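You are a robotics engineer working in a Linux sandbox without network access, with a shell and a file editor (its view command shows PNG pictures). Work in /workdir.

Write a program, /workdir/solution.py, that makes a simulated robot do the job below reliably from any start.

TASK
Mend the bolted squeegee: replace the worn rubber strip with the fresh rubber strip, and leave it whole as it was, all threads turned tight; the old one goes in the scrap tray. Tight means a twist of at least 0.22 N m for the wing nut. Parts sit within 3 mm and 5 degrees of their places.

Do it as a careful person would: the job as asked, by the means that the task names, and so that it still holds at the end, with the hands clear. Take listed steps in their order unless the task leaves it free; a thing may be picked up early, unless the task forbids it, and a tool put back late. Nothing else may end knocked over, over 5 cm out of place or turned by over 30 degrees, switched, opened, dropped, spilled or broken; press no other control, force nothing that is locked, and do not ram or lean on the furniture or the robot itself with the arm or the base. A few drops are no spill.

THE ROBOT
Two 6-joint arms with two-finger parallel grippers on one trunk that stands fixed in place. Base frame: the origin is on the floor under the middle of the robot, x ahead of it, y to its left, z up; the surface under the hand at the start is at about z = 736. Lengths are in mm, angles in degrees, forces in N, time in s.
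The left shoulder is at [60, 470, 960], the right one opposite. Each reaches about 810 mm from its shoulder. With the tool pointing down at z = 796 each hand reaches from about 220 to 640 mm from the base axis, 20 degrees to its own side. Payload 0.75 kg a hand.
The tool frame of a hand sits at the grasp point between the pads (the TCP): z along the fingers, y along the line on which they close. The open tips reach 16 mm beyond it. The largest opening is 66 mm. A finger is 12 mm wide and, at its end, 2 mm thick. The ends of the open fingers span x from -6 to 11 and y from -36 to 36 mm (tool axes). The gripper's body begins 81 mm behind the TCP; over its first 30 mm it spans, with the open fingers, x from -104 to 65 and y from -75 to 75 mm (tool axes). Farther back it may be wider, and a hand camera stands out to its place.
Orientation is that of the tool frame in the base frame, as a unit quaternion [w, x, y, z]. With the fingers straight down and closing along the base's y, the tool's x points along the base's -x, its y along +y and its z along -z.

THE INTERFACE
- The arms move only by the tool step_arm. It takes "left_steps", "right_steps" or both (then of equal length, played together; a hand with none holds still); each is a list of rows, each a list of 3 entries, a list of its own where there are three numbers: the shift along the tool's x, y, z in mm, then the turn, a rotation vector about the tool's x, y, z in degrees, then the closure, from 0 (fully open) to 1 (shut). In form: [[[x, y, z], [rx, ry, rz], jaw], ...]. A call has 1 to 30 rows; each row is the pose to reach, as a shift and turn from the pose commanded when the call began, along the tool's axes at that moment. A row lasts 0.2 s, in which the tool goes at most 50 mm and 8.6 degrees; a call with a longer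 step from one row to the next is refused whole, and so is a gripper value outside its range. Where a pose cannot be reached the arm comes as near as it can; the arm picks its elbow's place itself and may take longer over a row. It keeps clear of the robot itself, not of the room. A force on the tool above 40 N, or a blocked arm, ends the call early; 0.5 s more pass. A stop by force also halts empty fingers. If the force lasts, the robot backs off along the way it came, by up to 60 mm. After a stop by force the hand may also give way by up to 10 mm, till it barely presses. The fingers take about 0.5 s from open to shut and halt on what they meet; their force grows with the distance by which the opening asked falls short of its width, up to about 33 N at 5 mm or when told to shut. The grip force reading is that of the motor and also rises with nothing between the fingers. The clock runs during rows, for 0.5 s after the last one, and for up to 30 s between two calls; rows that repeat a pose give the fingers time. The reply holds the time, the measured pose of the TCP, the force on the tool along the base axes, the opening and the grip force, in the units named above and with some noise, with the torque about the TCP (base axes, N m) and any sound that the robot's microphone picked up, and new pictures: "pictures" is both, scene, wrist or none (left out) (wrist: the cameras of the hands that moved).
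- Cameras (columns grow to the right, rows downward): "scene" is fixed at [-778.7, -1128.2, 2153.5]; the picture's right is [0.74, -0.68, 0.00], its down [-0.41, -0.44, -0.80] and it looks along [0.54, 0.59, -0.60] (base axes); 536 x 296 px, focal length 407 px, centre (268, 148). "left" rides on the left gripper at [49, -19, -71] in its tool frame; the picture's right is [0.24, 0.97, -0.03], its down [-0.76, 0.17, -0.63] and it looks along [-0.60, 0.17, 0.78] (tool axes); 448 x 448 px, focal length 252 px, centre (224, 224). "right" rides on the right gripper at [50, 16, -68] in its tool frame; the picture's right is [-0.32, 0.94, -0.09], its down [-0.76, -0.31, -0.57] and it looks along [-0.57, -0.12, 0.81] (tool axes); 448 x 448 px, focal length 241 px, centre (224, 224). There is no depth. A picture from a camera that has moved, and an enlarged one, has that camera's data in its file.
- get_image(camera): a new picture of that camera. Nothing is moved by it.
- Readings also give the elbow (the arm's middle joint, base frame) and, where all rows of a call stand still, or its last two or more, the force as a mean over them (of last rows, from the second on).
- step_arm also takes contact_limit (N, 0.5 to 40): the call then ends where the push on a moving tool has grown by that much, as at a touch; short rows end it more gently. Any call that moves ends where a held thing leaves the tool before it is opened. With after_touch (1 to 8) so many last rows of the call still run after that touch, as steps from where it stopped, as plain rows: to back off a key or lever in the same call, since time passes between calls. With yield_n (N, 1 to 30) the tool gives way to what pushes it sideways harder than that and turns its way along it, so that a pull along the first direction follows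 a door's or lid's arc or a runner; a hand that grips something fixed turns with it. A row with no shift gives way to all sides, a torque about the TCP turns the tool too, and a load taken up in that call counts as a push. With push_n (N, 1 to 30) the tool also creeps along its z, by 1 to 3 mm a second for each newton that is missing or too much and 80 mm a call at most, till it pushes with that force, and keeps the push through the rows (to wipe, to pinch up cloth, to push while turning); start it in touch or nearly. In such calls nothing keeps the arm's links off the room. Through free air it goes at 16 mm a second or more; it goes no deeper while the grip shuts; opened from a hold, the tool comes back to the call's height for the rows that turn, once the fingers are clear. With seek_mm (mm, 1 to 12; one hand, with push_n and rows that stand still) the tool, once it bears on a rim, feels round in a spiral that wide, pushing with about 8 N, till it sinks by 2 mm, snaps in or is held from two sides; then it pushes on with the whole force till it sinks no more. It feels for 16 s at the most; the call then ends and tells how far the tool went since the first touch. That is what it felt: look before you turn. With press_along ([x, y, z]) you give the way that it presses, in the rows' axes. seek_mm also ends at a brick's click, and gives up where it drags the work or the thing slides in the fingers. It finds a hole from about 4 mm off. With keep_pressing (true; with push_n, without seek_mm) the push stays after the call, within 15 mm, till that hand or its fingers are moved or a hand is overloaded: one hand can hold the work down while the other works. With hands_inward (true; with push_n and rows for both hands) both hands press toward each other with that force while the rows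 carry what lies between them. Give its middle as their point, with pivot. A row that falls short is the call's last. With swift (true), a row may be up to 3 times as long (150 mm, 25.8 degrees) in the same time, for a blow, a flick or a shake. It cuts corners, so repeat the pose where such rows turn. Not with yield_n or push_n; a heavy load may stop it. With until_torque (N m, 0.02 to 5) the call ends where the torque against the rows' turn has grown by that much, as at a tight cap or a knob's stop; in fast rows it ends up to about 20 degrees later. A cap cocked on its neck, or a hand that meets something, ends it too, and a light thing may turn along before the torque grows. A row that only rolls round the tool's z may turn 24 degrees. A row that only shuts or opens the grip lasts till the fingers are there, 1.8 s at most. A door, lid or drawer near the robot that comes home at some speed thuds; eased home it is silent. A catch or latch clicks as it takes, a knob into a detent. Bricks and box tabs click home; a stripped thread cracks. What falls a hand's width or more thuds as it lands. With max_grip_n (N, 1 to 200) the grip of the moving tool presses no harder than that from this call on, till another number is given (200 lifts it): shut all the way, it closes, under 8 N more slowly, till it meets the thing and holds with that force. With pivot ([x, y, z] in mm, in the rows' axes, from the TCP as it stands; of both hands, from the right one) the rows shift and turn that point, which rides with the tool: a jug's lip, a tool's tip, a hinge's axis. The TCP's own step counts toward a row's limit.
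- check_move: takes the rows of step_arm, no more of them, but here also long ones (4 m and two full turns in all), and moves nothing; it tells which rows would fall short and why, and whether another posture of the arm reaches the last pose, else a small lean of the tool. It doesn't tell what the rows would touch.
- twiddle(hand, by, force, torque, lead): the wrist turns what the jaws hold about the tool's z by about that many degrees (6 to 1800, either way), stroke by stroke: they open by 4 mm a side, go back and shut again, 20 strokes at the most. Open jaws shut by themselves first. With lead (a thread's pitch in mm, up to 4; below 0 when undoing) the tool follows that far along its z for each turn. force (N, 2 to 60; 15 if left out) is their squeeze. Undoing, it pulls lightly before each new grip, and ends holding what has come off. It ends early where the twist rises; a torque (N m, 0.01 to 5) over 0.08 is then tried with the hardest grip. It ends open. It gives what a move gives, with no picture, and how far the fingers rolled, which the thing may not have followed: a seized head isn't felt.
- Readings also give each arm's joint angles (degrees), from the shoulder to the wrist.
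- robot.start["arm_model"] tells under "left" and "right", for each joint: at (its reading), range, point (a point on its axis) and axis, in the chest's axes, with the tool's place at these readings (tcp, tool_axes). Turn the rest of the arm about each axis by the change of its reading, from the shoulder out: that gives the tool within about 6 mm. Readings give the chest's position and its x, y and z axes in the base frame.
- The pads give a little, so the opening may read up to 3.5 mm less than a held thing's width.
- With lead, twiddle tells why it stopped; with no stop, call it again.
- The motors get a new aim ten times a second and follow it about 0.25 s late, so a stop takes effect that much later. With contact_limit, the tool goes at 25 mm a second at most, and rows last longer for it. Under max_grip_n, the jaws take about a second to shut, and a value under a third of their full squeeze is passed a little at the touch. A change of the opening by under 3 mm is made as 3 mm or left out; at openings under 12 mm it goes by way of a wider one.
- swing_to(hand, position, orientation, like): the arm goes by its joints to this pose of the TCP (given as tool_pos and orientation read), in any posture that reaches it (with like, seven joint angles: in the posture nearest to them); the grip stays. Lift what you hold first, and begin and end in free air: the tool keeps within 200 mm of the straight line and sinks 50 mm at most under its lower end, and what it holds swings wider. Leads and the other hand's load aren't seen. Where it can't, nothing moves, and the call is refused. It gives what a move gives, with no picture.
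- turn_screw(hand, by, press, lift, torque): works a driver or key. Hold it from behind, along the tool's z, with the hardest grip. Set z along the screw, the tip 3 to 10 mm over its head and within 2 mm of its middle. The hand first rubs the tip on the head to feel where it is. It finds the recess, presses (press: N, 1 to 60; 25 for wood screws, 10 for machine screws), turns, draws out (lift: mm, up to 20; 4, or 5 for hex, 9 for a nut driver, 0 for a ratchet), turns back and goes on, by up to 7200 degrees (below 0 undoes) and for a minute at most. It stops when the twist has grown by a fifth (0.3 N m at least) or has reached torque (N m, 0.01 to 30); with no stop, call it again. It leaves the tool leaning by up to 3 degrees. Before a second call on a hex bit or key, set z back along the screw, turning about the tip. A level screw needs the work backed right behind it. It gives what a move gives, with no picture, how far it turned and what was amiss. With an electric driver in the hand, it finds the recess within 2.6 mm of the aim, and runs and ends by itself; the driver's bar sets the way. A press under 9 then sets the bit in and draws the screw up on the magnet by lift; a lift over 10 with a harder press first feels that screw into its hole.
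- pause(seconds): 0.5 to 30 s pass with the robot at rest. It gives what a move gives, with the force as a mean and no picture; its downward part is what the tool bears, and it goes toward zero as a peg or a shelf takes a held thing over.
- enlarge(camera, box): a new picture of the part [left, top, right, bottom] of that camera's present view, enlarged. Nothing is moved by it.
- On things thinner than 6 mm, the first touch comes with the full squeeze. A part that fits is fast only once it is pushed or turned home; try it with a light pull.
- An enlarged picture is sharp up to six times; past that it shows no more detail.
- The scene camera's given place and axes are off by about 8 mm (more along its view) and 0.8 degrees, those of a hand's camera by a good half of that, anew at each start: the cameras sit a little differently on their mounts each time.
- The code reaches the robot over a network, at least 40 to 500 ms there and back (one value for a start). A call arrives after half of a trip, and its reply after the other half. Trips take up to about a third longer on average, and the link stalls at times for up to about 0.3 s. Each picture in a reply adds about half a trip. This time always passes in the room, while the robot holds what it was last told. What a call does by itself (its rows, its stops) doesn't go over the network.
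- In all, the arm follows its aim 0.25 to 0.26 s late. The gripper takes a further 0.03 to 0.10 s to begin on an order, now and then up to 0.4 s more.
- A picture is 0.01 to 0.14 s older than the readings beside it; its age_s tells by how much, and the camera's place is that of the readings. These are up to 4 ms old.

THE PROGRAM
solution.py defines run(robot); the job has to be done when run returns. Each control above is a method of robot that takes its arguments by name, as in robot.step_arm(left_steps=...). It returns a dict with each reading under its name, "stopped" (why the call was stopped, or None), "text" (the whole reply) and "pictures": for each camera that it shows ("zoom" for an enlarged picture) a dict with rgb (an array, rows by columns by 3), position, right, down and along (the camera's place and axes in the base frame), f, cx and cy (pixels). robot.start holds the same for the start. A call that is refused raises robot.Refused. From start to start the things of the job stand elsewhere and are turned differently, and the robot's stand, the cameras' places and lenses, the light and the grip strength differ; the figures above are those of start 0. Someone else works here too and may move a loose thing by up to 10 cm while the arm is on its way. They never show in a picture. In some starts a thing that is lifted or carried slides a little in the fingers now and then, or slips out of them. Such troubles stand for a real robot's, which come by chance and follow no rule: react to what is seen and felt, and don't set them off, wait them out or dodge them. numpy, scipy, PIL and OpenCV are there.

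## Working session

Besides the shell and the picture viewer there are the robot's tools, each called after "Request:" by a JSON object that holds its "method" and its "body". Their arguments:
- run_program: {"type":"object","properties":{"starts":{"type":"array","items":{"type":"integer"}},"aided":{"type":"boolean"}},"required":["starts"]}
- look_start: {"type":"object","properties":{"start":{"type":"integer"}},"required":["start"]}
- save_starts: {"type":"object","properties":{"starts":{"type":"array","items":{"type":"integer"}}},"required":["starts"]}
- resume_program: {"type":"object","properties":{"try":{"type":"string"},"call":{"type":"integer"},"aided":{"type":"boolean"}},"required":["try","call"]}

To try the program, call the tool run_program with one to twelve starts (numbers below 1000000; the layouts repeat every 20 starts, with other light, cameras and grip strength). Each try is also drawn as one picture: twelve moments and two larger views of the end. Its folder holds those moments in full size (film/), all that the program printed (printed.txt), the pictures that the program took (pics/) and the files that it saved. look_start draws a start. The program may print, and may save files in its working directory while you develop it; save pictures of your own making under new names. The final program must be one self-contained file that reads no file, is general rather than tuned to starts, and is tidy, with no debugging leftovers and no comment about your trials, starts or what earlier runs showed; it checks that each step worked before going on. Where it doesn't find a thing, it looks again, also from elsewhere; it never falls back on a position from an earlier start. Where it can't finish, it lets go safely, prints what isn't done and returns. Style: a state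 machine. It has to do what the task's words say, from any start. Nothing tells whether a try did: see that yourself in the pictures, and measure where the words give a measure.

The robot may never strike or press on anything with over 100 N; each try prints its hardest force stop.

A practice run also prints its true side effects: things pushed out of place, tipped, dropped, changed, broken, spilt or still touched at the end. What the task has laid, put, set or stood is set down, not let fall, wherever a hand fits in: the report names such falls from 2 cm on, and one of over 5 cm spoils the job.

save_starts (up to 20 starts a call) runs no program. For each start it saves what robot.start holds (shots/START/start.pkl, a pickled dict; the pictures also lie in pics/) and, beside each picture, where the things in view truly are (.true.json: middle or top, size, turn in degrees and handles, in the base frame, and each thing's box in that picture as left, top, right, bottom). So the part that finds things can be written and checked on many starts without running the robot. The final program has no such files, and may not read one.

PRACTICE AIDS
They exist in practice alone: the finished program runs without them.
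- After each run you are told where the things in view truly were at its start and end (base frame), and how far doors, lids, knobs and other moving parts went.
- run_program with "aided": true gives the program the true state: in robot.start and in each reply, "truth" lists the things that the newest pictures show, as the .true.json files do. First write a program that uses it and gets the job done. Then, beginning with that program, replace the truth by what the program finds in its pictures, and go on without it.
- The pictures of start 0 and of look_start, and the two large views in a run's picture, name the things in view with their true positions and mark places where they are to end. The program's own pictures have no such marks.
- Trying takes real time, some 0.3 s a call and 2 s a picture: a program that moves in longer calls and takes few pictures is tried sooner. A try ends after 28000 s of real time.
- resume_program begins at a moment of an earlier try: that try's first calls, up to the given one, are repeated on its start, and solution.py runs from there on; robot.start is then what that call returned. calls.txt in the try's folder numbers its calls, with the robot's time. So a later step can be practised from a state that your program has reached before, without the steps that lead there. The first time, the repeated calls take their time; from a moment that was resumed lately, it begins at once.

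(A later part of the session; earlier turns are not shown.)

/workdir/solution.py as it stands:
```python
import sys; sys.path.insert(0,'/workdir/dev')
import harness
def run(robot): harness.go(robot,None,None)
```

```bash
cd /workdir && cat mk.sh && wc -l src/* && cat src/1_shapes.py src/2_vision.py
```

```text
#!/bin/bash
# mk.sh [dev|final|resume RUN_DIR CALL [EXP]]
cd /workdir; cat src/[1-9]_*.py > dev/main.py; python3 -m py_compile dev/main.py || exit 1
if [ "$1" = final ]; then cp dev/main.py solution.py; exit; fi
R=None; [ "$1" = resume ] && R="'/workdir/runs/$2/st/$3.pkl'"
X=None; [ -n "$4" ] && X="'$4'"
printf "import sys; sys.path.insert(0,'/workdir/dev')\nimport harness\ndef run(robot): harness.go(robot,$R,$X)\n" > solution.py
  210 src/1_shapes.py
  171 src/2_vision.py
  215 src/3_arm.py
  225 src/4_scene.py
  583 src/5_job.py
 1404 total
"""Mend the bolted squeegee: swap the worn rubber strip for the fresh one.

The left hand undoes the wing nuts, lays them and the clamp bar on the parts
board, and passes the worn strip to the right hand, which lays it in the scrap
tray. The left hand then fits the fresh strip, the bar and the nuts.

Things are found by fitting their outlines to the hand cameras' pictures.
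Lengths are in mm, angles in degrees; poses are 4 x 4 matrices.
"""
from contextlib import suppress
from itertools import product

import cv2
import numpy as np
from numpy.linalg import inv, norm
from scipy.ndimage import gaussian_filter1d
from scipy.optimize import least_squares
from scipy.spatial import ConvexHull
from scipy.spatial.transform import Rotation


class Setback(Exception):
    """A step did not work out as its check demands."""


# ---------------------------------------------------------------- geometry

def rot(vector):
    return Rotation.from_rotvec(vector, degrees=True).as_matrix()


def rotvec(pose):
    return Rotation.from_matrix(pose[:3, :3]).as_rotvec(degrees=True)


def frame(place=(0, 0, 0), turn=(0, 0, 0)):
    pose = np.eye(4)
    pose[:3, :3], pose[:3, 3] = rot(turn), place
    return pose


def up(height):
    return frame((0, 0, height))


def spin(angle):
    return frame(turn=(0, 0, angle))


def apply(pose, points):
    return np.asarray(points, float) @ pose[:3, :3].T + pose[:3, 3]


def unit(vectors):
    return vectors / np.maximum(norm(vectors, axis=-1, keepdims=True), 1e-12)


def wrap(angle, period=360):
    return (angle + period / 2) % period - period / 2


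def heading(pose):
    return np.degrees(np.arctan2(pose[1, 0], pose[0, 0]))


def tilt(pose):
    return np.degrees(np.arccos(np.clip(pose[2, 2], -1, 1)))


def level(pose):
    return frame(pose[:3, 3], (0, 0, heading(pose)))


def error(pose, goal):
    """Shift and turn from pose to goal, along the base axes."""
    return np.r_[goal[:3, 3] - pose[:3, 3], rotvec(goal @ inv(pose))]


def over(pose, place, yaw=0, pitch=0):
    """Pose of a tool that points down at a place in the given frame."""
    return pose @ frame(place, (0, 0, yaw)) @ frame(turn=(0, 180 + pitch, 0))


# ------------------------------------------------------------------ shapes

TABLE, BOARD, REST, WOOD, WORN, FRESH, STEEL, BRASS, RED, FINGER, HOLE, BLIND, STUD = range(13)
COLOURS = [(215, 195, 160), (140, 120, 95), (200, 160, 110), (160, 108, 62), (235, 140, 45), (60, 160, 100),
           (195, 195, 198), (185, 140, 45), (170, 40, 35), (35, 35, 35), (30, 30, 30), (0, 0, 0), (130, 130, 130)]


class Solid:
    """A convex body of one stuff. The outline of a traced one is sought in pictures."""

    def __init__(self, points, stuff, traced=True):
        self.points, self.stuff, self.traced = np.asarray(points, float), stuff, traced
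        self.middle = self.points.mean(0)
        self.radius = norm(self.points - self.middle, axis=1).max()
        hull = ConvexHull(self.points)
        planes = hull.equations
        self.planes = planes[np.unique(planes.round(4) + 0., axis=0, return_index=True)[1]]
        bent = (planes[:, None, :3] * planes[hull.neighbors, :3]).sum(2) < .99999
        face, corner = np.nonzero(bent & (hull.neighbors > np.arange(len(planes))[:, None]))
        self.ends = self.points[hull.simplices[face[:, None], (corner[:, None] + [1, 2]) % 3]]
        self.sides = planes[np.c_[face, hull.neighbors[face, corner]]]

    def outline(self, eye, spacing):
        """Points along the outline as seen from the eye, and its outward normals there."""
        facing = self.sides @ np.r_[eye, 1] > 0
        ends = self.ends[facing[:, 0] != facing[:, 1]]
        if not len(ends):
            return np.zeros((0, 3)), np.zeros((0, 3))
        span = norm(unit(ends[:, 0] - eye) - unit(ends[:, 1] - eye), axis=1) / spacing
        total = np.r_[0, np.cumsum(span)]
        at = np.linspace(0, total[-1], max(int(total[-1]), 14), endpoint=False) + .01
        edge = np.clip(np.searchsorted(total, at) - 1, 0, len(span) - 1)
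        along = ends[edge, 1] - ends[edge, 0]
        points = ends[edge, 0] + along * ((at - total[edge]) / span[edge])[:, None]
        normals = unit(np.cross(points - eye, along))
        return points, normals * np.sign(((points - self.middle) * normals).sum(1))[:, None]

    def hit(self, eye, rays):
        """Distance along each ray to the solid; infinite where it misses."""
        to = self.middle - eye
        close = to @ to - (rays @ to) ** 2 < self.radius ** 2
        depth = np.full(len(rays), np.inf)
        if close.any():
            rate = rays[close] @ self.planes[:, :3].T + 1e-12
            at = -(self.planes @ np.r_[eye, 1]) / rate
            enter, leave = np.where(rate < 0, at, -np.inf).max(1), np.where(rate > 0, at, np.inf).min(1)
            depth[close] = np.where((enter < leave) & (enter > 0), enter, np.inf)
        return depth


def block(xs, ys, zs, stuff, rounding=0., traced=True):
    ball = unit(np.array([p for p in product(range(3), repeat=3) if max(p) == 2], float)) if rounding else np.ones((1, 3))
    corners = zip(product(xs, ys, zs), product((-1, 1), repeat=3))
    return Solid(np.vstack([corner + rounding * (ball - 1) * signs for corner, signs in corners]), stuff, traced)


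def lathe(y, rings, stuff, traced=True):
    angles = np.linspace(0, 2 * np.pi, 24, endpoint=False)
    return Solid([(r * np.cos(a), y + r * np.sin(a), z) for r, z in rings for a in angles], stuff, traced)


def disc(y, z, radius, stuff):
    return lathe(y, [(radius, z - .03), (radius, z + .03)], stuff)


def moved(solids, pose=np.eye(4), scale=1.):
    return [Solid(apply(pose, solid.points * scale), solid.stuff, solid.traced) for solid in solids]


# Sizes before scaling. Each part's origin is the middle of its (middle) hole on its underside;
# the squeegee's is on the table under the middle stud, with x toward its grip.
STUDS = (70, 0, -70)
STRIP_SEAT, BAR_SEAT, NUT_SEAT, STUD_TOP = 12, 21, 29, 40
BOARD_TOP, REST_TOP, TRAY_FLOOR, TRAY_TOP = 10.5, 19.5, 4, 29
BENDS = 33, 20                             # how far from its middle a short and a long strip bend
FLAT, RESTING, HANGING = 0., 3.5, 8.       # how far the ends droop
WING_SPAN, HUB_WIDTH, PITCH = 34.1, 14.2, 1.


def handle_shape():
    return [block((-16, 76), (-100, 100), (0, 12), WOOD, 2), block((44.5, 76), (-100, 100), (4, 30), WOOD, 5.5)] + \
        [lathe(y, [(3, 12), (3, STUD_TOP - 1), (2, STUD_TOP)], STUD) for y in STUDS]


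def strip_shape(stuff, bend, droops):
    solids = [block((-36, 12), (-bend - 1, bend + 1), (0, 9), stuff), disc(0, 9, 3.7, HOLE)]
    for side, droop in zip((-1, 1), droops):
        hinge = frame((0, bend * side, 4.5))
        end = [block((-36, 12), ((bend - 1) * side, 100 * side), (0, 9), stuff), disc(70 * side, 9, 3.7, HOLE)]
        solids += moved(end, hinge @ frame(turn=(-droop * side, 0, 0)) @ inv(hinge))
    return solids


def bar_shape():
    """The bar's sides mirror the room, so only its top is traced."""
    return [block((-12, 12), (-100, 100), (7.95, 8), STEEL)] + [disc(y, 8, 3.7, HOLE) for y in STUDS]


def nut_shape():
    wing = ((5.2, 11.6), (11.4, 20.5), (WING_SPAN / 2, 19.5), (16.5, 10.9), (7, 1.2))
    return [lathe(0, [(HUB_WIDTH / 2, 0), (HUB_WIDTH / 2, 12)], BRASS), disc(0, 12, 3.36, HOLE), disc(0, 0, 3.36, HOLE)] + \
        [Solid([(x, side * y, z) for y, z in wing for x in (-1.95, 1.95)], BRASS) for side in (-1, 1)]


def nut_room():
    """The room that a nut may take up, whichever way its wings stand."""
    return [lathe(0, [(8, -1), (18, 10), (18, 23)], BLIND, False)]


def board_shape():
    rests = [block(xs, (y - 4.3, y + 4.3), (BOARD_TOP, REST_TOP), REST) for xs in ((-50, -11), (88, 141)) for y in (-35.5, 35.5)]
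    return [block((-155, 155), (-120, 120), (0, BOARD_TOP), BOARD)] + rests


def tray_shape(height, length=241.):
    posts = [lathe(y * (length / 2 - 6), [(5.5, 0), (6, 1), (6, height - 1), (5, height)], RED).points + (42 * x, 0, 0)
             for x, y in product((-1, 1), repeat=2)]
    return [Solid(np.vstack(posts), RED)]


def finger_shape(gap, stuff=BLIND):
    blade = ((16, (-.35, 9.6), (-.5, 1.1)), (-30, (-16.85, 18.5), (4.1, 21.8)))
    root = ((-28, (-18, 23), (2, 26)), (-65, (-32, 27), (3, 40)))
    return [Solid([(x, side * (gap / 2 + y), z) for z, xs, ys in cuts for x in xs for y in ys], kind, kind != BLIND)
            for side in (-1, 1) for cuts, kind in ((blade, stuff), (root, BLIND))]


# ------------------------------------------------------------------ vision

def tint(rgb):
    """Colour on log scales, so that differences do not depend on the light."""
    r, g, b = np.moveaxis(np.log(np.asarray(rgb, np.float32) + 12), -1, 0)
    return np.stack([r - g, (r + g) / 2 - b, (r + g + b) / 6], -1)


TINTS = tint(COLOURS)


def camera_pose(picture):
    axes = np.array([picture["right"], picture["down"], picture["along"]]).T
    return frame(picture["position"], rotvec(axes))


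def cast(bodies, rays):
    """Depth and stuff that rays from the origin meet among bodies, given as (solids, pose)."""
    depth, stuff = np.full(len(rays), 1e6), np.full(len(rays), TABLE)
    for solids, pose in bodies:
        eye, local = inv(pose)[:3, 3], rays @ pose[:3, :3]
        for solid in solids:
            at = solid.hit(eye, local)
            nearer = at < depth
            depth[nearer], stuff[nearer] = at[nearer], solid.stuff
    return depth, stuff


class View:
    """A picture, the pose of its camera, and the fingers that stand in it."""

    def __init__(self, picture, eye, fingers=()):
        self.rgb = picture["rgb"].astype(np.float32)
        self.tint = tint(self.rgb)
        self.focal, self.centre = picture["f"], np.array([picture["cx"], picture["cy"]]) - .5
        self.size = np.array(self.rgb.shape[1::-1])
        self.eye, self.fingers = eye, list(fingers)

    def pixel(self, points):
        return points[..., :2] / np.maximum(points[..., 2:], 1e-3) * self.focal + self.centre

    def ray(self, pixels):
        return unit(np.c_[(pixels - self.centre) / self.focal, np.ones(len(pixels))])

    def shows(self, pixels):
        return (pixels > 3).all(-1) & (pixels < self.size - 4).all(-1)

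    def edges(self, solids, pose, others, margin):
        """The visible outline: its points, pixels and normals, and the stuff inside and outside."""
        bodies = [(shape, inv(self.eye) @ place) for shape, place in [(solids, pose), *others, *self.fingers]]
        seen = bodies[0][1]
        outlines = [(*solid.outline(inv(seen)[:3, 3], 4 / self.focal), solid.stuff) for solid in solids if solid.traced]
        rows = np.vstack([np.c_[points, normals, np.full(len(points), stuff)] for points, normals, stuff in outlines])
        rows = rows[self.shows(self.pixel(apply(seen, rows[:, :3])))]
        points, own = apply(seen, rows[:, :3]), rows[:, 6].astype(int)
        pixels, normals = self.pixel(points), unit((rows[:, 3:6] @ seen[:3, :3].T)[:, :2])
        probes = np.vstack([pixels + step * normals for step in (-.3, 1, margin, -margin)])
        depth, stuff = (found.reshape(4, -1) for found in cast(bodies, self.ray(probes)))
        ok = (stuff[0] == own) & (depth[0] > norm(points, axis=1) - 4) & (stuff[1] != own) & (stuff != BLIND).all(0)
        return rows[ok, :3], pixels[ok], normals[ok], own[ok], stuff[1, ok]

    @staticmethod
    def slopes(image, pixels, normals, steps, blur):
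        """How the image changes along each normal."""
        line = pixels[:, None] + normals[:, None] * steps[:, None]
        aside = normals[:, None, ::-1] * [1.3, -1.3]
        cuts = [cv2.remap(image, (line + side * aside).astype(np.float32), None, cv2.INTER_LINEAR,
                          borderMode=cv2.BORDER_REPLICATE) for side in (-1, 0, 1)]
        return gaussian_filter1d(np.mean(cuts, axis=0), blur, axis=1, order=1)

    def match(self, pixels, normals, inner, outer, reach):
        """Where the expected change of colour lies along each normal, and how clear it is."""
        blur = max(.8, reach / 5)
        steps = np.arange(-reach - int(2 * blur) - 2, reach + int(2 * blur) + 3)
        change = TINTS[outer] - TINTS[inner]
        change[inner == HOLE], change[outer == HOLE] = (0, 0, .3), (0, 0, -.3)
        slope = self.slopes(self.tint, pixels, normals, steps, blur) * 2.5 * np.hypot(blur, .8)
        agreed = np.maximum((slope * unit(change)[:, None]).sum(2), 0)
        score = agreed ** 2 / (norm(slope, axis=2) + 1e-6) / norm(change, axis=1)[:, None]
        # Steel mirrors the room and the wood ends in its own shadow, so any change will do there.
        either = (inner == STUD) | (inner == STEEL) & (outer == FRESH) | (inner == WOOD) & (outer <= BOARD)
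        score[either] = norm(slope[either], axis=2) / .8
        best = np.argmax(np.sqrt(score) * np.exp(-.5 * (steps / reach) ** 2) * (abs(steps) <= reach), axis=1)
        each = np.arange(len(pixels))
        weight = np.clip(score[each, best] / .3, 0, 1) * (abs(steps[best]) < reach)
        if reach <= 4:
            score = norm(self.slopes(self.rgb, pixels, normals, steps, .8), axis=2)
            best = np.argmax(score * (abs(steps - steps[best, None]) <= 1), axis=1)
        best = best.clip(1, len(steps) - 2)
        before, peak, after = (score[each, best + k] for k in (-1, 0, 1))
        fine = np.clip((before - after) / np.minimum(2 * (before - 2 * peak + after), -1e-9), -.7, .7)
        return pixels + normals * (steps[best] + fine)[:, None], weight

    def search(self, solids, pose, others, span, cell):
        """Likely poses of a shape that lies as in the given pose, but shifted up to span and turned."""
        def grid(half):
            steps = np.arange(-int(half / cell), int(half / cell) + 1) * cell
            return np.stack([*np.meshgrid(steps, steps), np.zeros((len(steps),) * 2)], -1)

        points = np.vstack([apply(pose, solid.points) for solid in solids])
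        middle = (points.min(0) + points.max(0)) / 2
        plane = grid(norm((points - middle)[:, :2], axis=1).max() + 4 * cell)
        rays = unit(plane.reshape(-1, 3) - (0, 0, 3000))
        stuff = cast([(solids, frame(-middle - (0, 0, 3000)) @ pose)], rays)[1].reshape(plane.shape[:2])
        mask = cv2.dilate(np.float32(stuff != TABLE), np.ones((7, 7))) * (stuff != BLIND)
        pattern = (TINTS[stuff] - TINTS[stuff][mask > 0].mean(0)) * mask[..., None]

        plane = grid(span + plane.max()) + middle
        seen = apply(inv(self.eye), plane)
        pixels = self.pixel(seen)
        known = cast([(shape, inv(self.eye) @ place) for shape, place in self.fingers + others], unit(seen.reshape(-1, 3)))[1]
        shown = self.shows(pixels) & (known <= REST).reshape(plane.shape[:2])
        allowed = self.shows(pixels) & (norm(plane - middle, axis=2) < span)
        if shown.sum() < mask.sum() / 2:
            return []
        top = cv2.remap(cv2.GaussianBlur(self.tint, (0, 0), 1), pixels.astype(np.float32), None, cv2.INTER_LINEAR)
        top = (top - np.median(top[shown], axis=0)) * shown[..., None]
        layers = np.dstack([top, (top ** 2).sum(2)])

        found = []
        for angle in range(0, 360, 10):
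            turn = cv2.getRotationMatrix2D(((len(mask) - 1) / 2,) * 2, -angle, 1)
            kernel, window = (cv2.warpAffine(image, turn, mask.shape) for image in (pattern, mask))
            common = sum(cv2.filter2D(top[..., k], -1, kernel[..., k]) for k in range(3))
            sums = cv2.filter2D(layers, -1, window)
            score = 2 * common / (sums[..., 3] - (sums[..., :3] ** 2).sum(2) / window.sum() + (kernel ** 2).sum())
            for peak in np.argwhere((score == cv2.dilate(score, np.ones((9, 9)))) & (score > .25) & allowed):
                found.append((score[tuple(peak)], plane[tuple(peak)], angle))
        kept = []
        for _, place, angle in sorted(found, key=lambda peak: -peak[0]):
            if len(kept) < 6 and all(norm(place - p) > 6 * cell or abs(wrap(angle - a)) > 25 for p, a in kept):
                kept.append((place, angle))
        return [frame(place, (0, 0, angle)) @ frame(-middle) @ pose for place, angle in kept]


def fit(views, solids, guess, spread, others=(), reaches=(16, 10, 6, 4, 3)):
    """Pose at which a shape's outline lies on the pictures' edges, and the share of it that does.

    spread tells how far the guess may be off, along and about the shape's own axes.
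    """
    pose, prior, share = guess, np.diag(np.array(spread, float) ** -2), 0.
    for reach in reaches:
        found = []
        for view in views:
            points, pixels, normals, inner, outer = view.edges(solids, pose, others, min(reach, 6))
            if len(points) >= 10:
                found.append((view, points, normals, *view.match(pixels, normals, inner, outer, reach)))
        if not found:
            return guess, 0.
        for tolerance in np.geomspace(reach * .6, max(.6, reach / 6), 5):
            drift = inv(guess) @ pose
            curve, pull, good = prior.copy(), -prior @ np.r_[drift[:3, 3], rotvec(drift)], []
            for view, points, normals, pixels, weight in found:
                seen = inv(view.eye) @ pose
                local = apply(seen, points)
                miss = ((pixels - view.pixel(local)) * normals).sum(1)
                rate = np.c_[normals, -(normals * local[:, :2]).sum(1) / local[:, 2]] * view.focal / local[:, 2:] @ seen[:3, :3]
                rate = np.c_[rate, np.radians(np.cross(points, rate))]
                trust = weight / (1 + (miss / tolerance) ** 2) ** 2 / tolerance / 4
                curve += rate.T @ (rate * trust[:, None])
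                pull += rate.T @ (trust * miss)
                good.append((weight > .3) & (abs(miss) < 1.2))
            step = np.linalg.solve(curve, pull)
            pose, share = pose @ frame(step[:3], step[3:]), np.concatenate(good + [np.zeros(6)]).mean()
    return pose, share


def best_fit(views, solids, guesses, *settings):
    return max((fit(views, solids, guess, *settings) for guess in guesses), key=lambda found: found[1], default=(None, 0.))
```

```bash
cd /workdir && cat src/3_arm.py src/4_scene.py
```

```text
# -------------------------------------------------------------------- arms

JOINTS = [0, 1, 3, 4, 5, 6]                             # the moving joints among the seven readings
STIFFNESS = np.array([4.6, 4.6, 4., 2.4, 2.4, .22])     # N m for each degree that a joint trails
OPEN, TIPS = 66., 16.                                   # widest opening; fingertips beyond the TCP
PAD = np.array([4.5, 0, 13])                            # where a pad bears on a flat part
REACH = 575.                                            # farthest that a wrist works from its shoulder
FRONT = 252.                                            # least x at which an upright tool clears the trunk


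class Arm:
    """One arm with its camera. It aims beyond each goal by what friction holds back."""

    def __init__(self, robot, side):
        self.robot, self.side = robot, side
        model, chest = robot.start["arm_model"][side], np.array(robot.start["chest position"])
        self.home, self.limits = np.array(model["at"])[JOINTS], np.array(model["range"])[JOINTS]
        self.points, self.axes = np.array(model["point"])[JOINTS] + chest, unit(np.array(model["axis"])[JOINTS])
        self.tool_at_home = frame(model["tcp"] + chest, rotvec(np.transpose(model["tool_axes"])))
        self.camera = inv(self.tool_at_home) @ camera_pose(robot.start["pictures"][side])
        self.camera_found = False
        self.wrist_place = apply(inv(self.tool_at_home), self.points[4])
        self.offsets = np.zeros(6)
        self.opening = OPEN
        self.note(robot.start)
        self.rest()

    def forward(self, angles):
        """The tool's pose at these joint angles, and how it changes with each."""
        pose, axes, points = np.eye(4), [], []
        for axis, point, turn in zip(self.axes, self.points, rot(self.axes * (angles - self.home)[:, None])):
            axes.append(pose[:3, :3] @ axis)
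            points.append(apply(pose, point))
            pose = pose @ np.vstack([np.c_[turn, point - turn @ point], [0, 0, 0, 1]])
        pose = pose @ self.tool_at_home
        return pose, np.hstack([np.radians(np.cross(axes, pose[:3, 3] - points)), axes]).T

    def solve(self, goal, angles):
        """Joint readings, near the given ones, at which the tool truly stands at the goal."""
        for _ in range(60):
            pose, rates = self.forward(angles + self.offsets)
            miss = error(pose, goal)
            if abs(miss).max() < 1e-3:
                return angles
            step = np.linalg.solve(rates.T @ rates + 1e-3 * np.eye(6), rates.T @ miss)
            angles = angles + step * min(1, 15 / abs(step).max())
        raise Setback(f"the {self.side} hand cannot reach its goal")

    def path(self, goal, step):
        """Joint angles along the straight way to the goal; the wrist rolls the way its range allows."""
        shift = goal[:3, 3] - self.pose[:3, 3]
        normal = np.cross(self.pose[:3, 2], goal[:3, 2])
        lean = unit(normal) * np.degrees(np.arctan2(norm(normal), self.pose[:3, 2] @ goal[:3, 2]))
        shares = np.linspace(0, 1, int(max(norm(shift) / step, norm(lean) / 6)) + 2)[1:]
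        path = [self.angles]
        for share in shares:
            pose = frame(turn=lean * share) @ self.pose
            pose[:3, 3] = self.pose[:3, 3] + shift * share
            path.append(self.solve(pose, path[-1]))
        path = np.array(path)
        roll = heading(inv(pose) @ goal) * np.sign(self.axes[5] @ self.tool_at_home[:3, 2])
        path[1:, 5] += shares * (wrap(path[-1, 5] + roll) - path[-1, 5])
        finer = np.linspace(0, 1, max(len(path), int(abs(path[-1, 5] - path[0, 5]) / 24)))
        return np.transpose([np.interp(finer, np.r_[0, shares], joint) for joint in path.T])

    def wrist(self, goal):
        """The last joint's angle at the goal. That of the left arm falls as the tool rolls about its z."""
        return self.path(goal, 100)[-1, 5]

    def handier(self, pose, wrist=0.):
        """The pose or its half turn, whichever brings the last joint nearer to the given angle."""
        return min((pose, pose @ spin(180)), key=lambda goal: abs(self.wrist(goal) - wrist))

    def shortfall(self, place):
        """The level shift that brings a place within reach of the upright tool."""
        out = (place - self.points[0]) * (1, 1, 0)
        return unit(out) * min(0, REACH - norm(out)) + (max(0, FRONT - place[0]), 0, 0)

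    def in_reach(self, pose):
        """The pose, shifted level as far as the arm needs to reach it."""
        out = apply(pose, self.wrist_place) - self.points[1]
        distance = np.clip(norm(out[:2]), 230, np.sqrt(REACH ** 2 - out[2] ** 2))
        return frame((*(unit(out[:2]) * distance - out[:2]), 0)) @ pose

    def note(self, reply):
        def read(name):
            return np.array(reply[f"{self.side}_{name}"], float)

        tool = frame(read("tool_pos"), Rotation.from_quat(np.roll(read("orientation"), -1)).as_rotvec(degrees=True))
        angles = read("joint angles")[JOINTS]
        pose, rates = self.forward(angles)
        self.angles = angles + np.linalg.solve(rates.T @ rates + .3 * np.eye(6), rates.T @ error(pose, tool))
        self.gap = float(read("finger_gap"))
        self.correct(self.offsets)

    def correct(self, offsets):
        """Takes the joints to stand this far from their readings."""
        self.offsets = offsets
        self.pose, self.rates = self.forward(self.angles + offsets)

    def lead(self, angles, way):
        """How far the command has to run ahead of joints that move up (1) or down (-1), or rest (0)."""
        stretch = norm(self.forward(angles)[0][:2, 3] - self.points[0, :2]) / 1000 - .24
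        rising = np.array([.12, .2 - 1.8 * stretch, .15, .12, .2, .2])
        falling = np.array([-.12, -1.3 - 5.5 * stretch, -.75, -.12, -.2, -.2])
        return (rising + falling) / 2 + way * (rising - falling) / 2

    def rest(self):
        """Commands the arm to where it stands, so that the commanded pose is known again."""
        angles = np.clip(self.angles + self.lead(self.angles, 0), *(self.limits + (1, -1)).T)
        pose = self.forward(angles)[0]
        try:
            self.note(self.robot.swing_to(
                hand=self.side, position=pose[:3, 3].tolist(), like=np.insert(angles, 2, 0).tolist(),
                orientation=np.roll(Rotation.from_matrix(pose[:3, :3]).as_quat(), 1).tolist()))
            self.command = pose
        except self.robot.Refused:
            self.command = self.forward(self.angles)[0]

    def play(self, rows, **options):
        """One call, of rows given as (pose relative to the commanded one, opening). Tells whether torque ended it."""
        steps = [[pose[:3, 3].round(4).tolist(), rotvec(pose).round(4).tolist(), 1 - opening / OPEN] for pose, opening in rows]
        reply = self.robot.step_arm(**{f"{self.side}_steps": steps}, **options)
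        self.note(reply)
        self.command, self.opening = self.command @ rows[-1][0], rows[-1][1]
        stop = reply["stopped"] or next((f"{key}: {reply[key]}" for key in reply if "out of reach" in key), None)
        if stop:
            self.rest()
            if "torque grew" not in stop:
                raise Setback(stop)
        return bool(stop)

    def aim(self, commands, wiggle=0.):
        """Commands these joint angles one after the other. A wiggle of the wrist keeps a part from binding on the studs."""
        poses = [self.command]
        for angles in [angles + (0, 0, 0, 0, 0, wiggle * (-1) ** k) for k, angles in enumerate(commands[:-1])] + commands[-1:]:
            last = poses[-1]
            change = inv(last) @ self.forward(angles)[0]
            count = int(max(norm(change[:3, 3]) / 48, norm(rotvec(change)) / 8.3)) + 1
            poses += [last @ frame(change[:3, 3] * k / count, rotvec(change) * k / count) for k in range(1, count + 1)]
        for first in range(1, len(poses), 20):
            self.play([(inv(self.command) @ pose, self.opening) for pose in poses[first:first + 20]])

    def move(self, goal, step=25., wiggle=0.):
        """Goes straight to the goal."""
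        path = self.path(goal, step)
        ways = np.clip(np.diff(path, axis=0) * (len(path) - 1) / .15, -1, 1)
        commands = [angles + self.lead(angles, way) for angles, way in zip(path[1:], ways)]
        self.aim(commands + commands[-1:], wiggle)

    def rise(self, height, step=10., wiggle=0.):
        self.move(up(height) @ self.pose, step, wiggle)

    def settle(self, goal, across=.4, height=1., lean=1., yaw=.5):
        """Nudges the fewest joints that will do until the tool is this near the goal."""
        allowed = np.array([across, across, height, lean, lean, yaw])
        boost = np.zeros(6)
        for _ in range(10):
            miss, rates = error(self.pose, goal) / allowed, self.rates / allowed[:, None]
            if max(norm(miss[:2]), *abs(miss[2:])) < 1:
                return
            steps = [np.linalg.lstsq(rates * used, miss, rcond=None)[0] * used for used in product((0, 1), repeat=6)][1:]
            step = min(steps, key=lambda s: norm(miss - rates @ s) ** 2 + norm(.09 * rates[:, s != 0]) ** 2)
            way, wanted = np.sign(step), self.angles + step
            command = wanted + self.lead(self.angles, way) + boost
            self.aim([command + way * .3, command - way * [.12, .25, .25, .15, .2, .2]])
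            boost += .5 * abs(way) * np.clip(wanted - self.angles, -.4, .4)

    def grip(self, opening, force=200):
        self.play([(np.eye(4), min(opening, OPEN))] * 3, max_grip_n=force)

    def roll(self, angle, step=23.5, **options):
        parts = int(abs(angle) / 179.99) + 1
        angles = np.linspace(0, angle / parts, int(abs(angle) / parts / step) + 2)[1:]
        return any(self.play([(spin(a), self.opening) for a in angles], **options) for _ in range(parts))

    def press(self, force):
        """Bears straight down with about this force."""
        give = np.degrees(self.rates[2]) * -force / 1000 / STIFFNESS * [0, 1, 1, 0, 0, 0]
        self.aim([self.angles + self.lead(self.angles, np.sign(give)) + give] * 2)

    def dip(self, goal, depth=3.):
        """Sinks through the goal, from this far above it to as far below.

        The shoulder moves alone, so that friction cannot bend the way.
        """
        shoulder = np.eye(6)[1]
        self.settle(frame(self.rates[:3, 1] / self.rates[2, 1] * depth) @ goal, across=.35, height=.8, yaw=.3)
        turn = (goal[2, 3] - depth - self.pose[2, 3]) / self.rates[2, 1]
        command = self.solve(self.command, self.angles - self.offsets) + self.offsets
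        command[1] = self.angles[1] + self.lead(self.angles, np.sign(turn))[1]
        self.aim([command + shoulder * turn * share for share in np.linspace(0, 1, 8)], 1.)

    def look(self):
        picture = self.robot.get_image(camera=self.side)["pictures"][self.side]
        return View(picture, self.pose @ self.camera, [(finger_shape(self.gap), self.pose)])

    def zoom(self, view, point, half):
        centre = np.clip(view.pixel(apply(inv(view.eye), point)), half, view.size - half).astype(int)
        reply = self.robot.enlarge(camera=self.side, box=np.r_[centre - half, centre + half].tolist())
        return View(reply["pictures"]["zoom"], view.eye, view.fingers)

    def find_camera(self):
        """Measures where the camera sits on the hand, from the open fingers' outline."""
        view, shape, spread = self.look(), finger_shape(OPEN, FINGER), (3, 3, 3, .3, .3, .3)
        view.fingers = []
        guesses = [self.pose @ frame((x, y, 0)) for x in (-6, 0, 6) for y in (-5, 5)]
        pose = best_fit([view], shape, guesses, spread, (), (25, 14, 8, 4, 3))[0]
        pose[:3, :3] = self.pose[:3, :3]
        views = [view] + [self.zoom(view, apply(pose, (2, y, 4)), 56) for y in (-36, 36)]
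        pose, share = fit(views, shape, pose, spread, (), (12, 6, 4, 3))
        if share > .5:
            self.camera, self.camera_found = inv(pose) @ view.eye, True


# ------------------------------------------------------------------- scene

TABLE_HEIGHT = 736.                      # until it has been measured

# How far a guess may be off (along and about the thing's axes), and how far edges are sought (pixels).
SEARCHED = (25, 25, 30, 4, 4, 6), (14, 9, 6, 4, 3)
FALLEN = (6, 6, 6, 10, 10, 10), (12, 9, 6, 4, 3, 3)
ROUGH = (15, 15, 12, 2, 2, 6), (30, 20, 12, 7, 4, 3)
NEAR = (3, 3, 2, .5, .5, 3), (16, 10, 6, 4, 3)
SPUN = (1.5, 1.5, 1.5, .5, .5, 12), (9, 6, 4, 3)
HELD = (2, 2, 2, 3, 3, 3), (10, 6, 4, 3)


class Thing:
    """Something that lies loose, or rides on a carrier: another thing or a hand.

    sure is the share of its outline that has to show. bulk stands for it while other things are looked at.
    """

    def __init__(self, name, shape, sure, bulk=None):
        self.name, self.shape, self.sure, self.bulk = name, shape, sure, bulk
        self.carrier = self.local = None
        self.lost = False

    @property
    def pose(self):
        return self.local if self.carrier is None else self.carrier.pose @ self.local

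    @property
    def known(self):
        return self.local is not None and getattr(self.carrier, "known", True)

    def put(self, pose):
        self.local = pose if self.carrier is None else inv(self.carrier.pose) @ pose

    def attach(self, carrier):
        pose = self.pose
        self.carrier = carrier
        self.put(pose)


class Part(Thing):
    """A part of the squeegee: its seat there, its spot on the board, and where the fingertips take it."""

    def __init__(self, name, shape, sure, seat, spot, hold, yaw, width, bulk=None):
        super().__init__(name, shape, sure, bulk)
        self.seat, self.spot, self.hold = np.array([seat, spot, hold], float)
        self.yaw, self.width = yaw, width
        self.thread, self.tries = 0., 0
        self.tight = self.astray = False


class Scene:
    """Where the things are, as far as the cameras have shown it."""

    def __init__(self):
        def strip(name, stuff, droop, x):
            shape = strip_shape(stuff, self.bend_at, (droop, droop))
            return Part(name, shape, .55, (0, 0, STRIP_SEAT), (x, 0, REST_TOP), (-12, 0, 2), 90, 48)

        self.scale, self.table, self.bend_at = 1., TABLE_HEIGHT, BENDS[0]
        self.handle = Thing("squeegee", handle_shape(), .55)
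        self.board = Thing("parts board", board_shape(), .4)
        self.tray = Thing("scrap tray", tray_shape(TRAY_TOP), .45, tray_shape(TRAY_FLOOR))
        self.worn, self.fresh = strip("worn strip", WORN, FLAT, 127), strip("fresh strip", FRESH, RESTING, -93)
        self.bar = Part("clamp bar", bar_shape(), .45, (0, 0, BAR_SEAT), (-30, 0, REST_TOP), (0, 0, 2.2), 90, 24)
        self.nuts = [Part("wing nut", nut_shape(), .45, (0, y, NUT_SEAT), (70, 1.15 * y, BOARD_TOP), (0, 0, 8.5), 0,
                          WING_SPAN, nut_room()) for y in STUDS]
        self.strips = [self.worn, self.fresh]
        self.parts = [*self.strips, self.bar, *self.nuts]
        self.things = [self.handle, self.board, self.tray, *self.parts]
        for part in (self.worn, self.bar, *self.nuts):
            self.seat(part)

    def resize(self, factor):
        self.scale *= factor
        for thing in (self.handle, self.board, *self.parts):
            thing.shape = moved(thing.shape, scale=factor)
            thing.bulk = thing.bulk and moved(thing.bulk, scale=factor)
        for part in self.parts:
            part.seat, part.spot, part.hold, part.width = (size * factor for size in (part.seat, part.spot, part.hold, part.width))
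            if part.carrier is self.handle:
                self.seat(part)

    def bend(self, part, droop):
        """Lets a strip's ends droop, but for one whose bend is between the fingers."""
        if part in self.strips:
            taken_at = apply(inv(part.local), PAD)[1] / self.scale if isinstance(part.carrier, Arm) else 0
            droops = [droop * (taken_at * side < self.bend_at - 7) for side in (-1, 1)]
            part.shape = moved(strip_shape(part.shape[0].stuff, self.bend_at, droops), scale=self.scale)

    def find_bend(self, part, view):
        """Sees where a strip bends as it hangs in the hand."""
        def share(bend_at):
            self.bend_at = bend_at
            self.bend(part, HANGING)
            return fit([view], part.shape, part.pose, HELD[0], self.others(part), HELD[1])[1]

        self.bend_at = max(BENDS, key=share)
        self.bend(part, HANGING)

    def droop(self, part, view):
        """How far the lower end of a held strip is bent down."""
        def share(droop, side):
            solids = moved(strip_shape(part.shape[0].stuff, self.bend_at, (droop, droop)), scale=self.scale)
            for solid in solids:
                solid.traced = solid.middle[1] * side > 10
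            return fit([view], solids, part.pose, (1, .7, .7, .3, 3, 2), self.others(part), (5, 4, 3))[1]

        return max(max(range(0, 31, 3), key=lambda droop: share(droop, side) - droop / 500) for side in (-1, 1))

    def find_length(self, sights):
        """Sees how long the tray is for its width, and gives its sights anew."""
        def refit(length):
            self.tray.shape = tray_shape(TRAY_TOP, length)
            return [fit([view], self.tray.shape, pose, ROUGH[0]) for _, _, view, pose in sights]

        length = max(np.arange(220, 266, 2.5), key=lambda length: sum(share for _, share in refit(length)))
        return [(*sight[:3], pose) for sight, (pose, _) in zip(sights, refit(length))]

    def seat(self, part):
        part.carrier, part.local = self.handle, frame(part.seat + (0, 0, part.thread))
        self.bend(part, FLAT)

    def whole(self, thing):
        """The thing's shape together with all that rides on it."""
        return thing.shape + [solid for part in self.parts if part.carrier is thing
                              for solid in moved(part.bulk or part.shape, part.local)]

    def others(self, thing):
        return [(other.bulk or other.shape, other.pose) for other in self.things
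                if other.known and not other.lost and thing not in (other, other.carrier)]

    def locate(self, thing, view, guesses, doubt, margin=0.):
        """Updates the thing's pose if the view shows it near one of the guesses; gives how well it does, or 0."""
        pose, share = best_fit([view], self.whole(thing), guesses, doubt[0], self.others(thing), doubt[1])
        if share < thing.sure + margin:
            return 0.
        thing.put(pose)
        return share

    def track(self, thing, view):
        """Finds the thing about where it was."""
        if isinstance(thing.carrier, Arm):
            return self.track_held(thing, view)
        if self.handle in (thing, thing.carrier):
            return self.track_handle(view, thing.pose) and (thing not in self.nuts or self.track_nut(thing, view))
        if thing in self.parts and thing.astray:
            return self.locate(thing, view, [thing.pose], FALLEN)
        if thing in self.nuts:
            return self.track_nut(thing, view)
        if thing in self.parts:
            return self.locate(thing, view, [level(thing.pose)], NEAR)
        return self.track_roughly(thing, view, level(thing.pose))

    def track_roughly(self, thing, view, guess):
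        shifted = [frame(view.eye[:3, :2] @ shift) @ guess for shift in product((0, -16, 16), repeat=2)]
        return self.locate(thing, view, shifted[:1], ROUGH, .2) or self.locate(thing, view, shifted, ROUGH)

    def track_handle(self, view, pivot):
        """The squeegee can turn about the part that is worked on."""
        turned = [level(pivot) @ spin(angle) @ inv(level(pivot)) @ level(self.handle.pose) for angle in (0, -6, 6, -13, 13, -20, 20)]
        return self.locate(self.handle, view, turned[:1], NEAR, .17) or self.locate(self.handle, view, turned, NEAR)

    def stands(self, view, pivot):
        """Whether the squeegee stands flat on the table, rather than tipped over its back edge."""
        before, edge = level(self.handle.pose), frame((76 * self.scale, 0, 0))
        tipped = [before @ edge @ frame(turn=(0, angle, 0)) @ inv(edge) for angle in (4, 8)]
        pose, share = best_fit([view], self.whole(self.handle), tipped, HELD[0], self.others(self.handle), HELD[1])
        flat = self.track_handle(view, pivot) > (max(share - .1, 0) if tilt(pose) > 2.5 else 0)
        return flat and abs(self.handle.pose[2, 3] - before[2, 3]) < 2.7

    def track_held(self, part, view):
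        """A part can slide along the pads and turn between them."""
        slides = [part.carrier.pose @ frame((x, 0, TIPS), (0, turn, 0)) @ up(-TIPS) @ part.local
                  for turn, x in product((0, -15, 15), (0, -6, 6, -12, 12))]
        return self.locate(part, view, slides[:5], HELD, .72 - part.sure) or self.locate(part, view, slides, FALLEN)

    def track_nut(self, nut, view):
        share = self.locate(nut, view, [level(nut.pose) @ spin(angle) for angle in range(-80, 81, 20)], SPUN)
        if share and nut.carrier is self.handle:
            aside = frame((*(nut.local[:2, 3] - nut.seat[:2]), 0))
            self.handle.local, nut.local = self.handle.local @ aside, inv(aside) @ nut.local
        return share

    def search(self, thing, view, place, span):
        """Finds the thing anywhere within span of a place."""
        ground = frame((*place, self.table + (BOARD_TOP if thing in self.parts else 0)))
        postures = [ground]
        if thing in self.nuts:
            postures += [ground @ frame((0, 0, HUB_WIDTH / 2), (0, 90, 0)) @ spin(roll) for roll in (-18, 18)]
        guesses = [guess for pose in postures for guess in view.search(self.whole(thing), pose, self.others(thing), span, span / 70)]
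        if thing is self.board:
            guesses.append(level(self.fresh.pose) @ frame(-self.fresh.spot))
        fallen = thing in self.parts and thing.astray
        if not self.locate(thing, view, guesses, FALLEN if fallen else SEARCHED, .15):
            return 0.
        middle = frame(thing.shape[0].middle)
        return self.locate(thing, view, [thing.pose, thing.pose @ middle @ spin(180) @ inv(middle)], HELD)


def calibrate(arm, sights):
    """Joint offsets and a size factor that make all sights of each standing thing agree, and what is left over.

    A sight is (thing, joint readings, view, the thing's pose by that view).
    """
    things = list(dict.fromkeys(sight[0] for sight in sights))

    def pose_of(thing, unknowns):
        x, y, z, yaw = unknowns[7:].reshape(-1, 4)[things.index(thing)]
        return level(thing.pose) @ frame((x, y, z), (0, 0, yaw))

    def misses(unknowns):
        found = []
        for thing, angles, view, pose in sights:
            seen = inv(view.eye) @ pose
            seen[:3, 3] *= 1 + unknowns[6] / 100
            miss = error(arm.forward(angles + unknowns[:6])[0] @ arm.camera @ seen, pose_of(thing, unknowns))
            found.append(miss / (.5, .5, .5, .3, .3, .25))
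        return np.r_[unknowns[:7] / (.3, .5, .7, 1, 1.2, 3, 8), np.ravel(found)]

    result = least_squares(misses, np.zeros(7 + 4 * len(things)), loss="soft_l1")
    return result.x[:6], 1 + result.x[6] / 100, {thing: pose_of(thing, result.x) for thing in things}, result.fun[7:].std()
```

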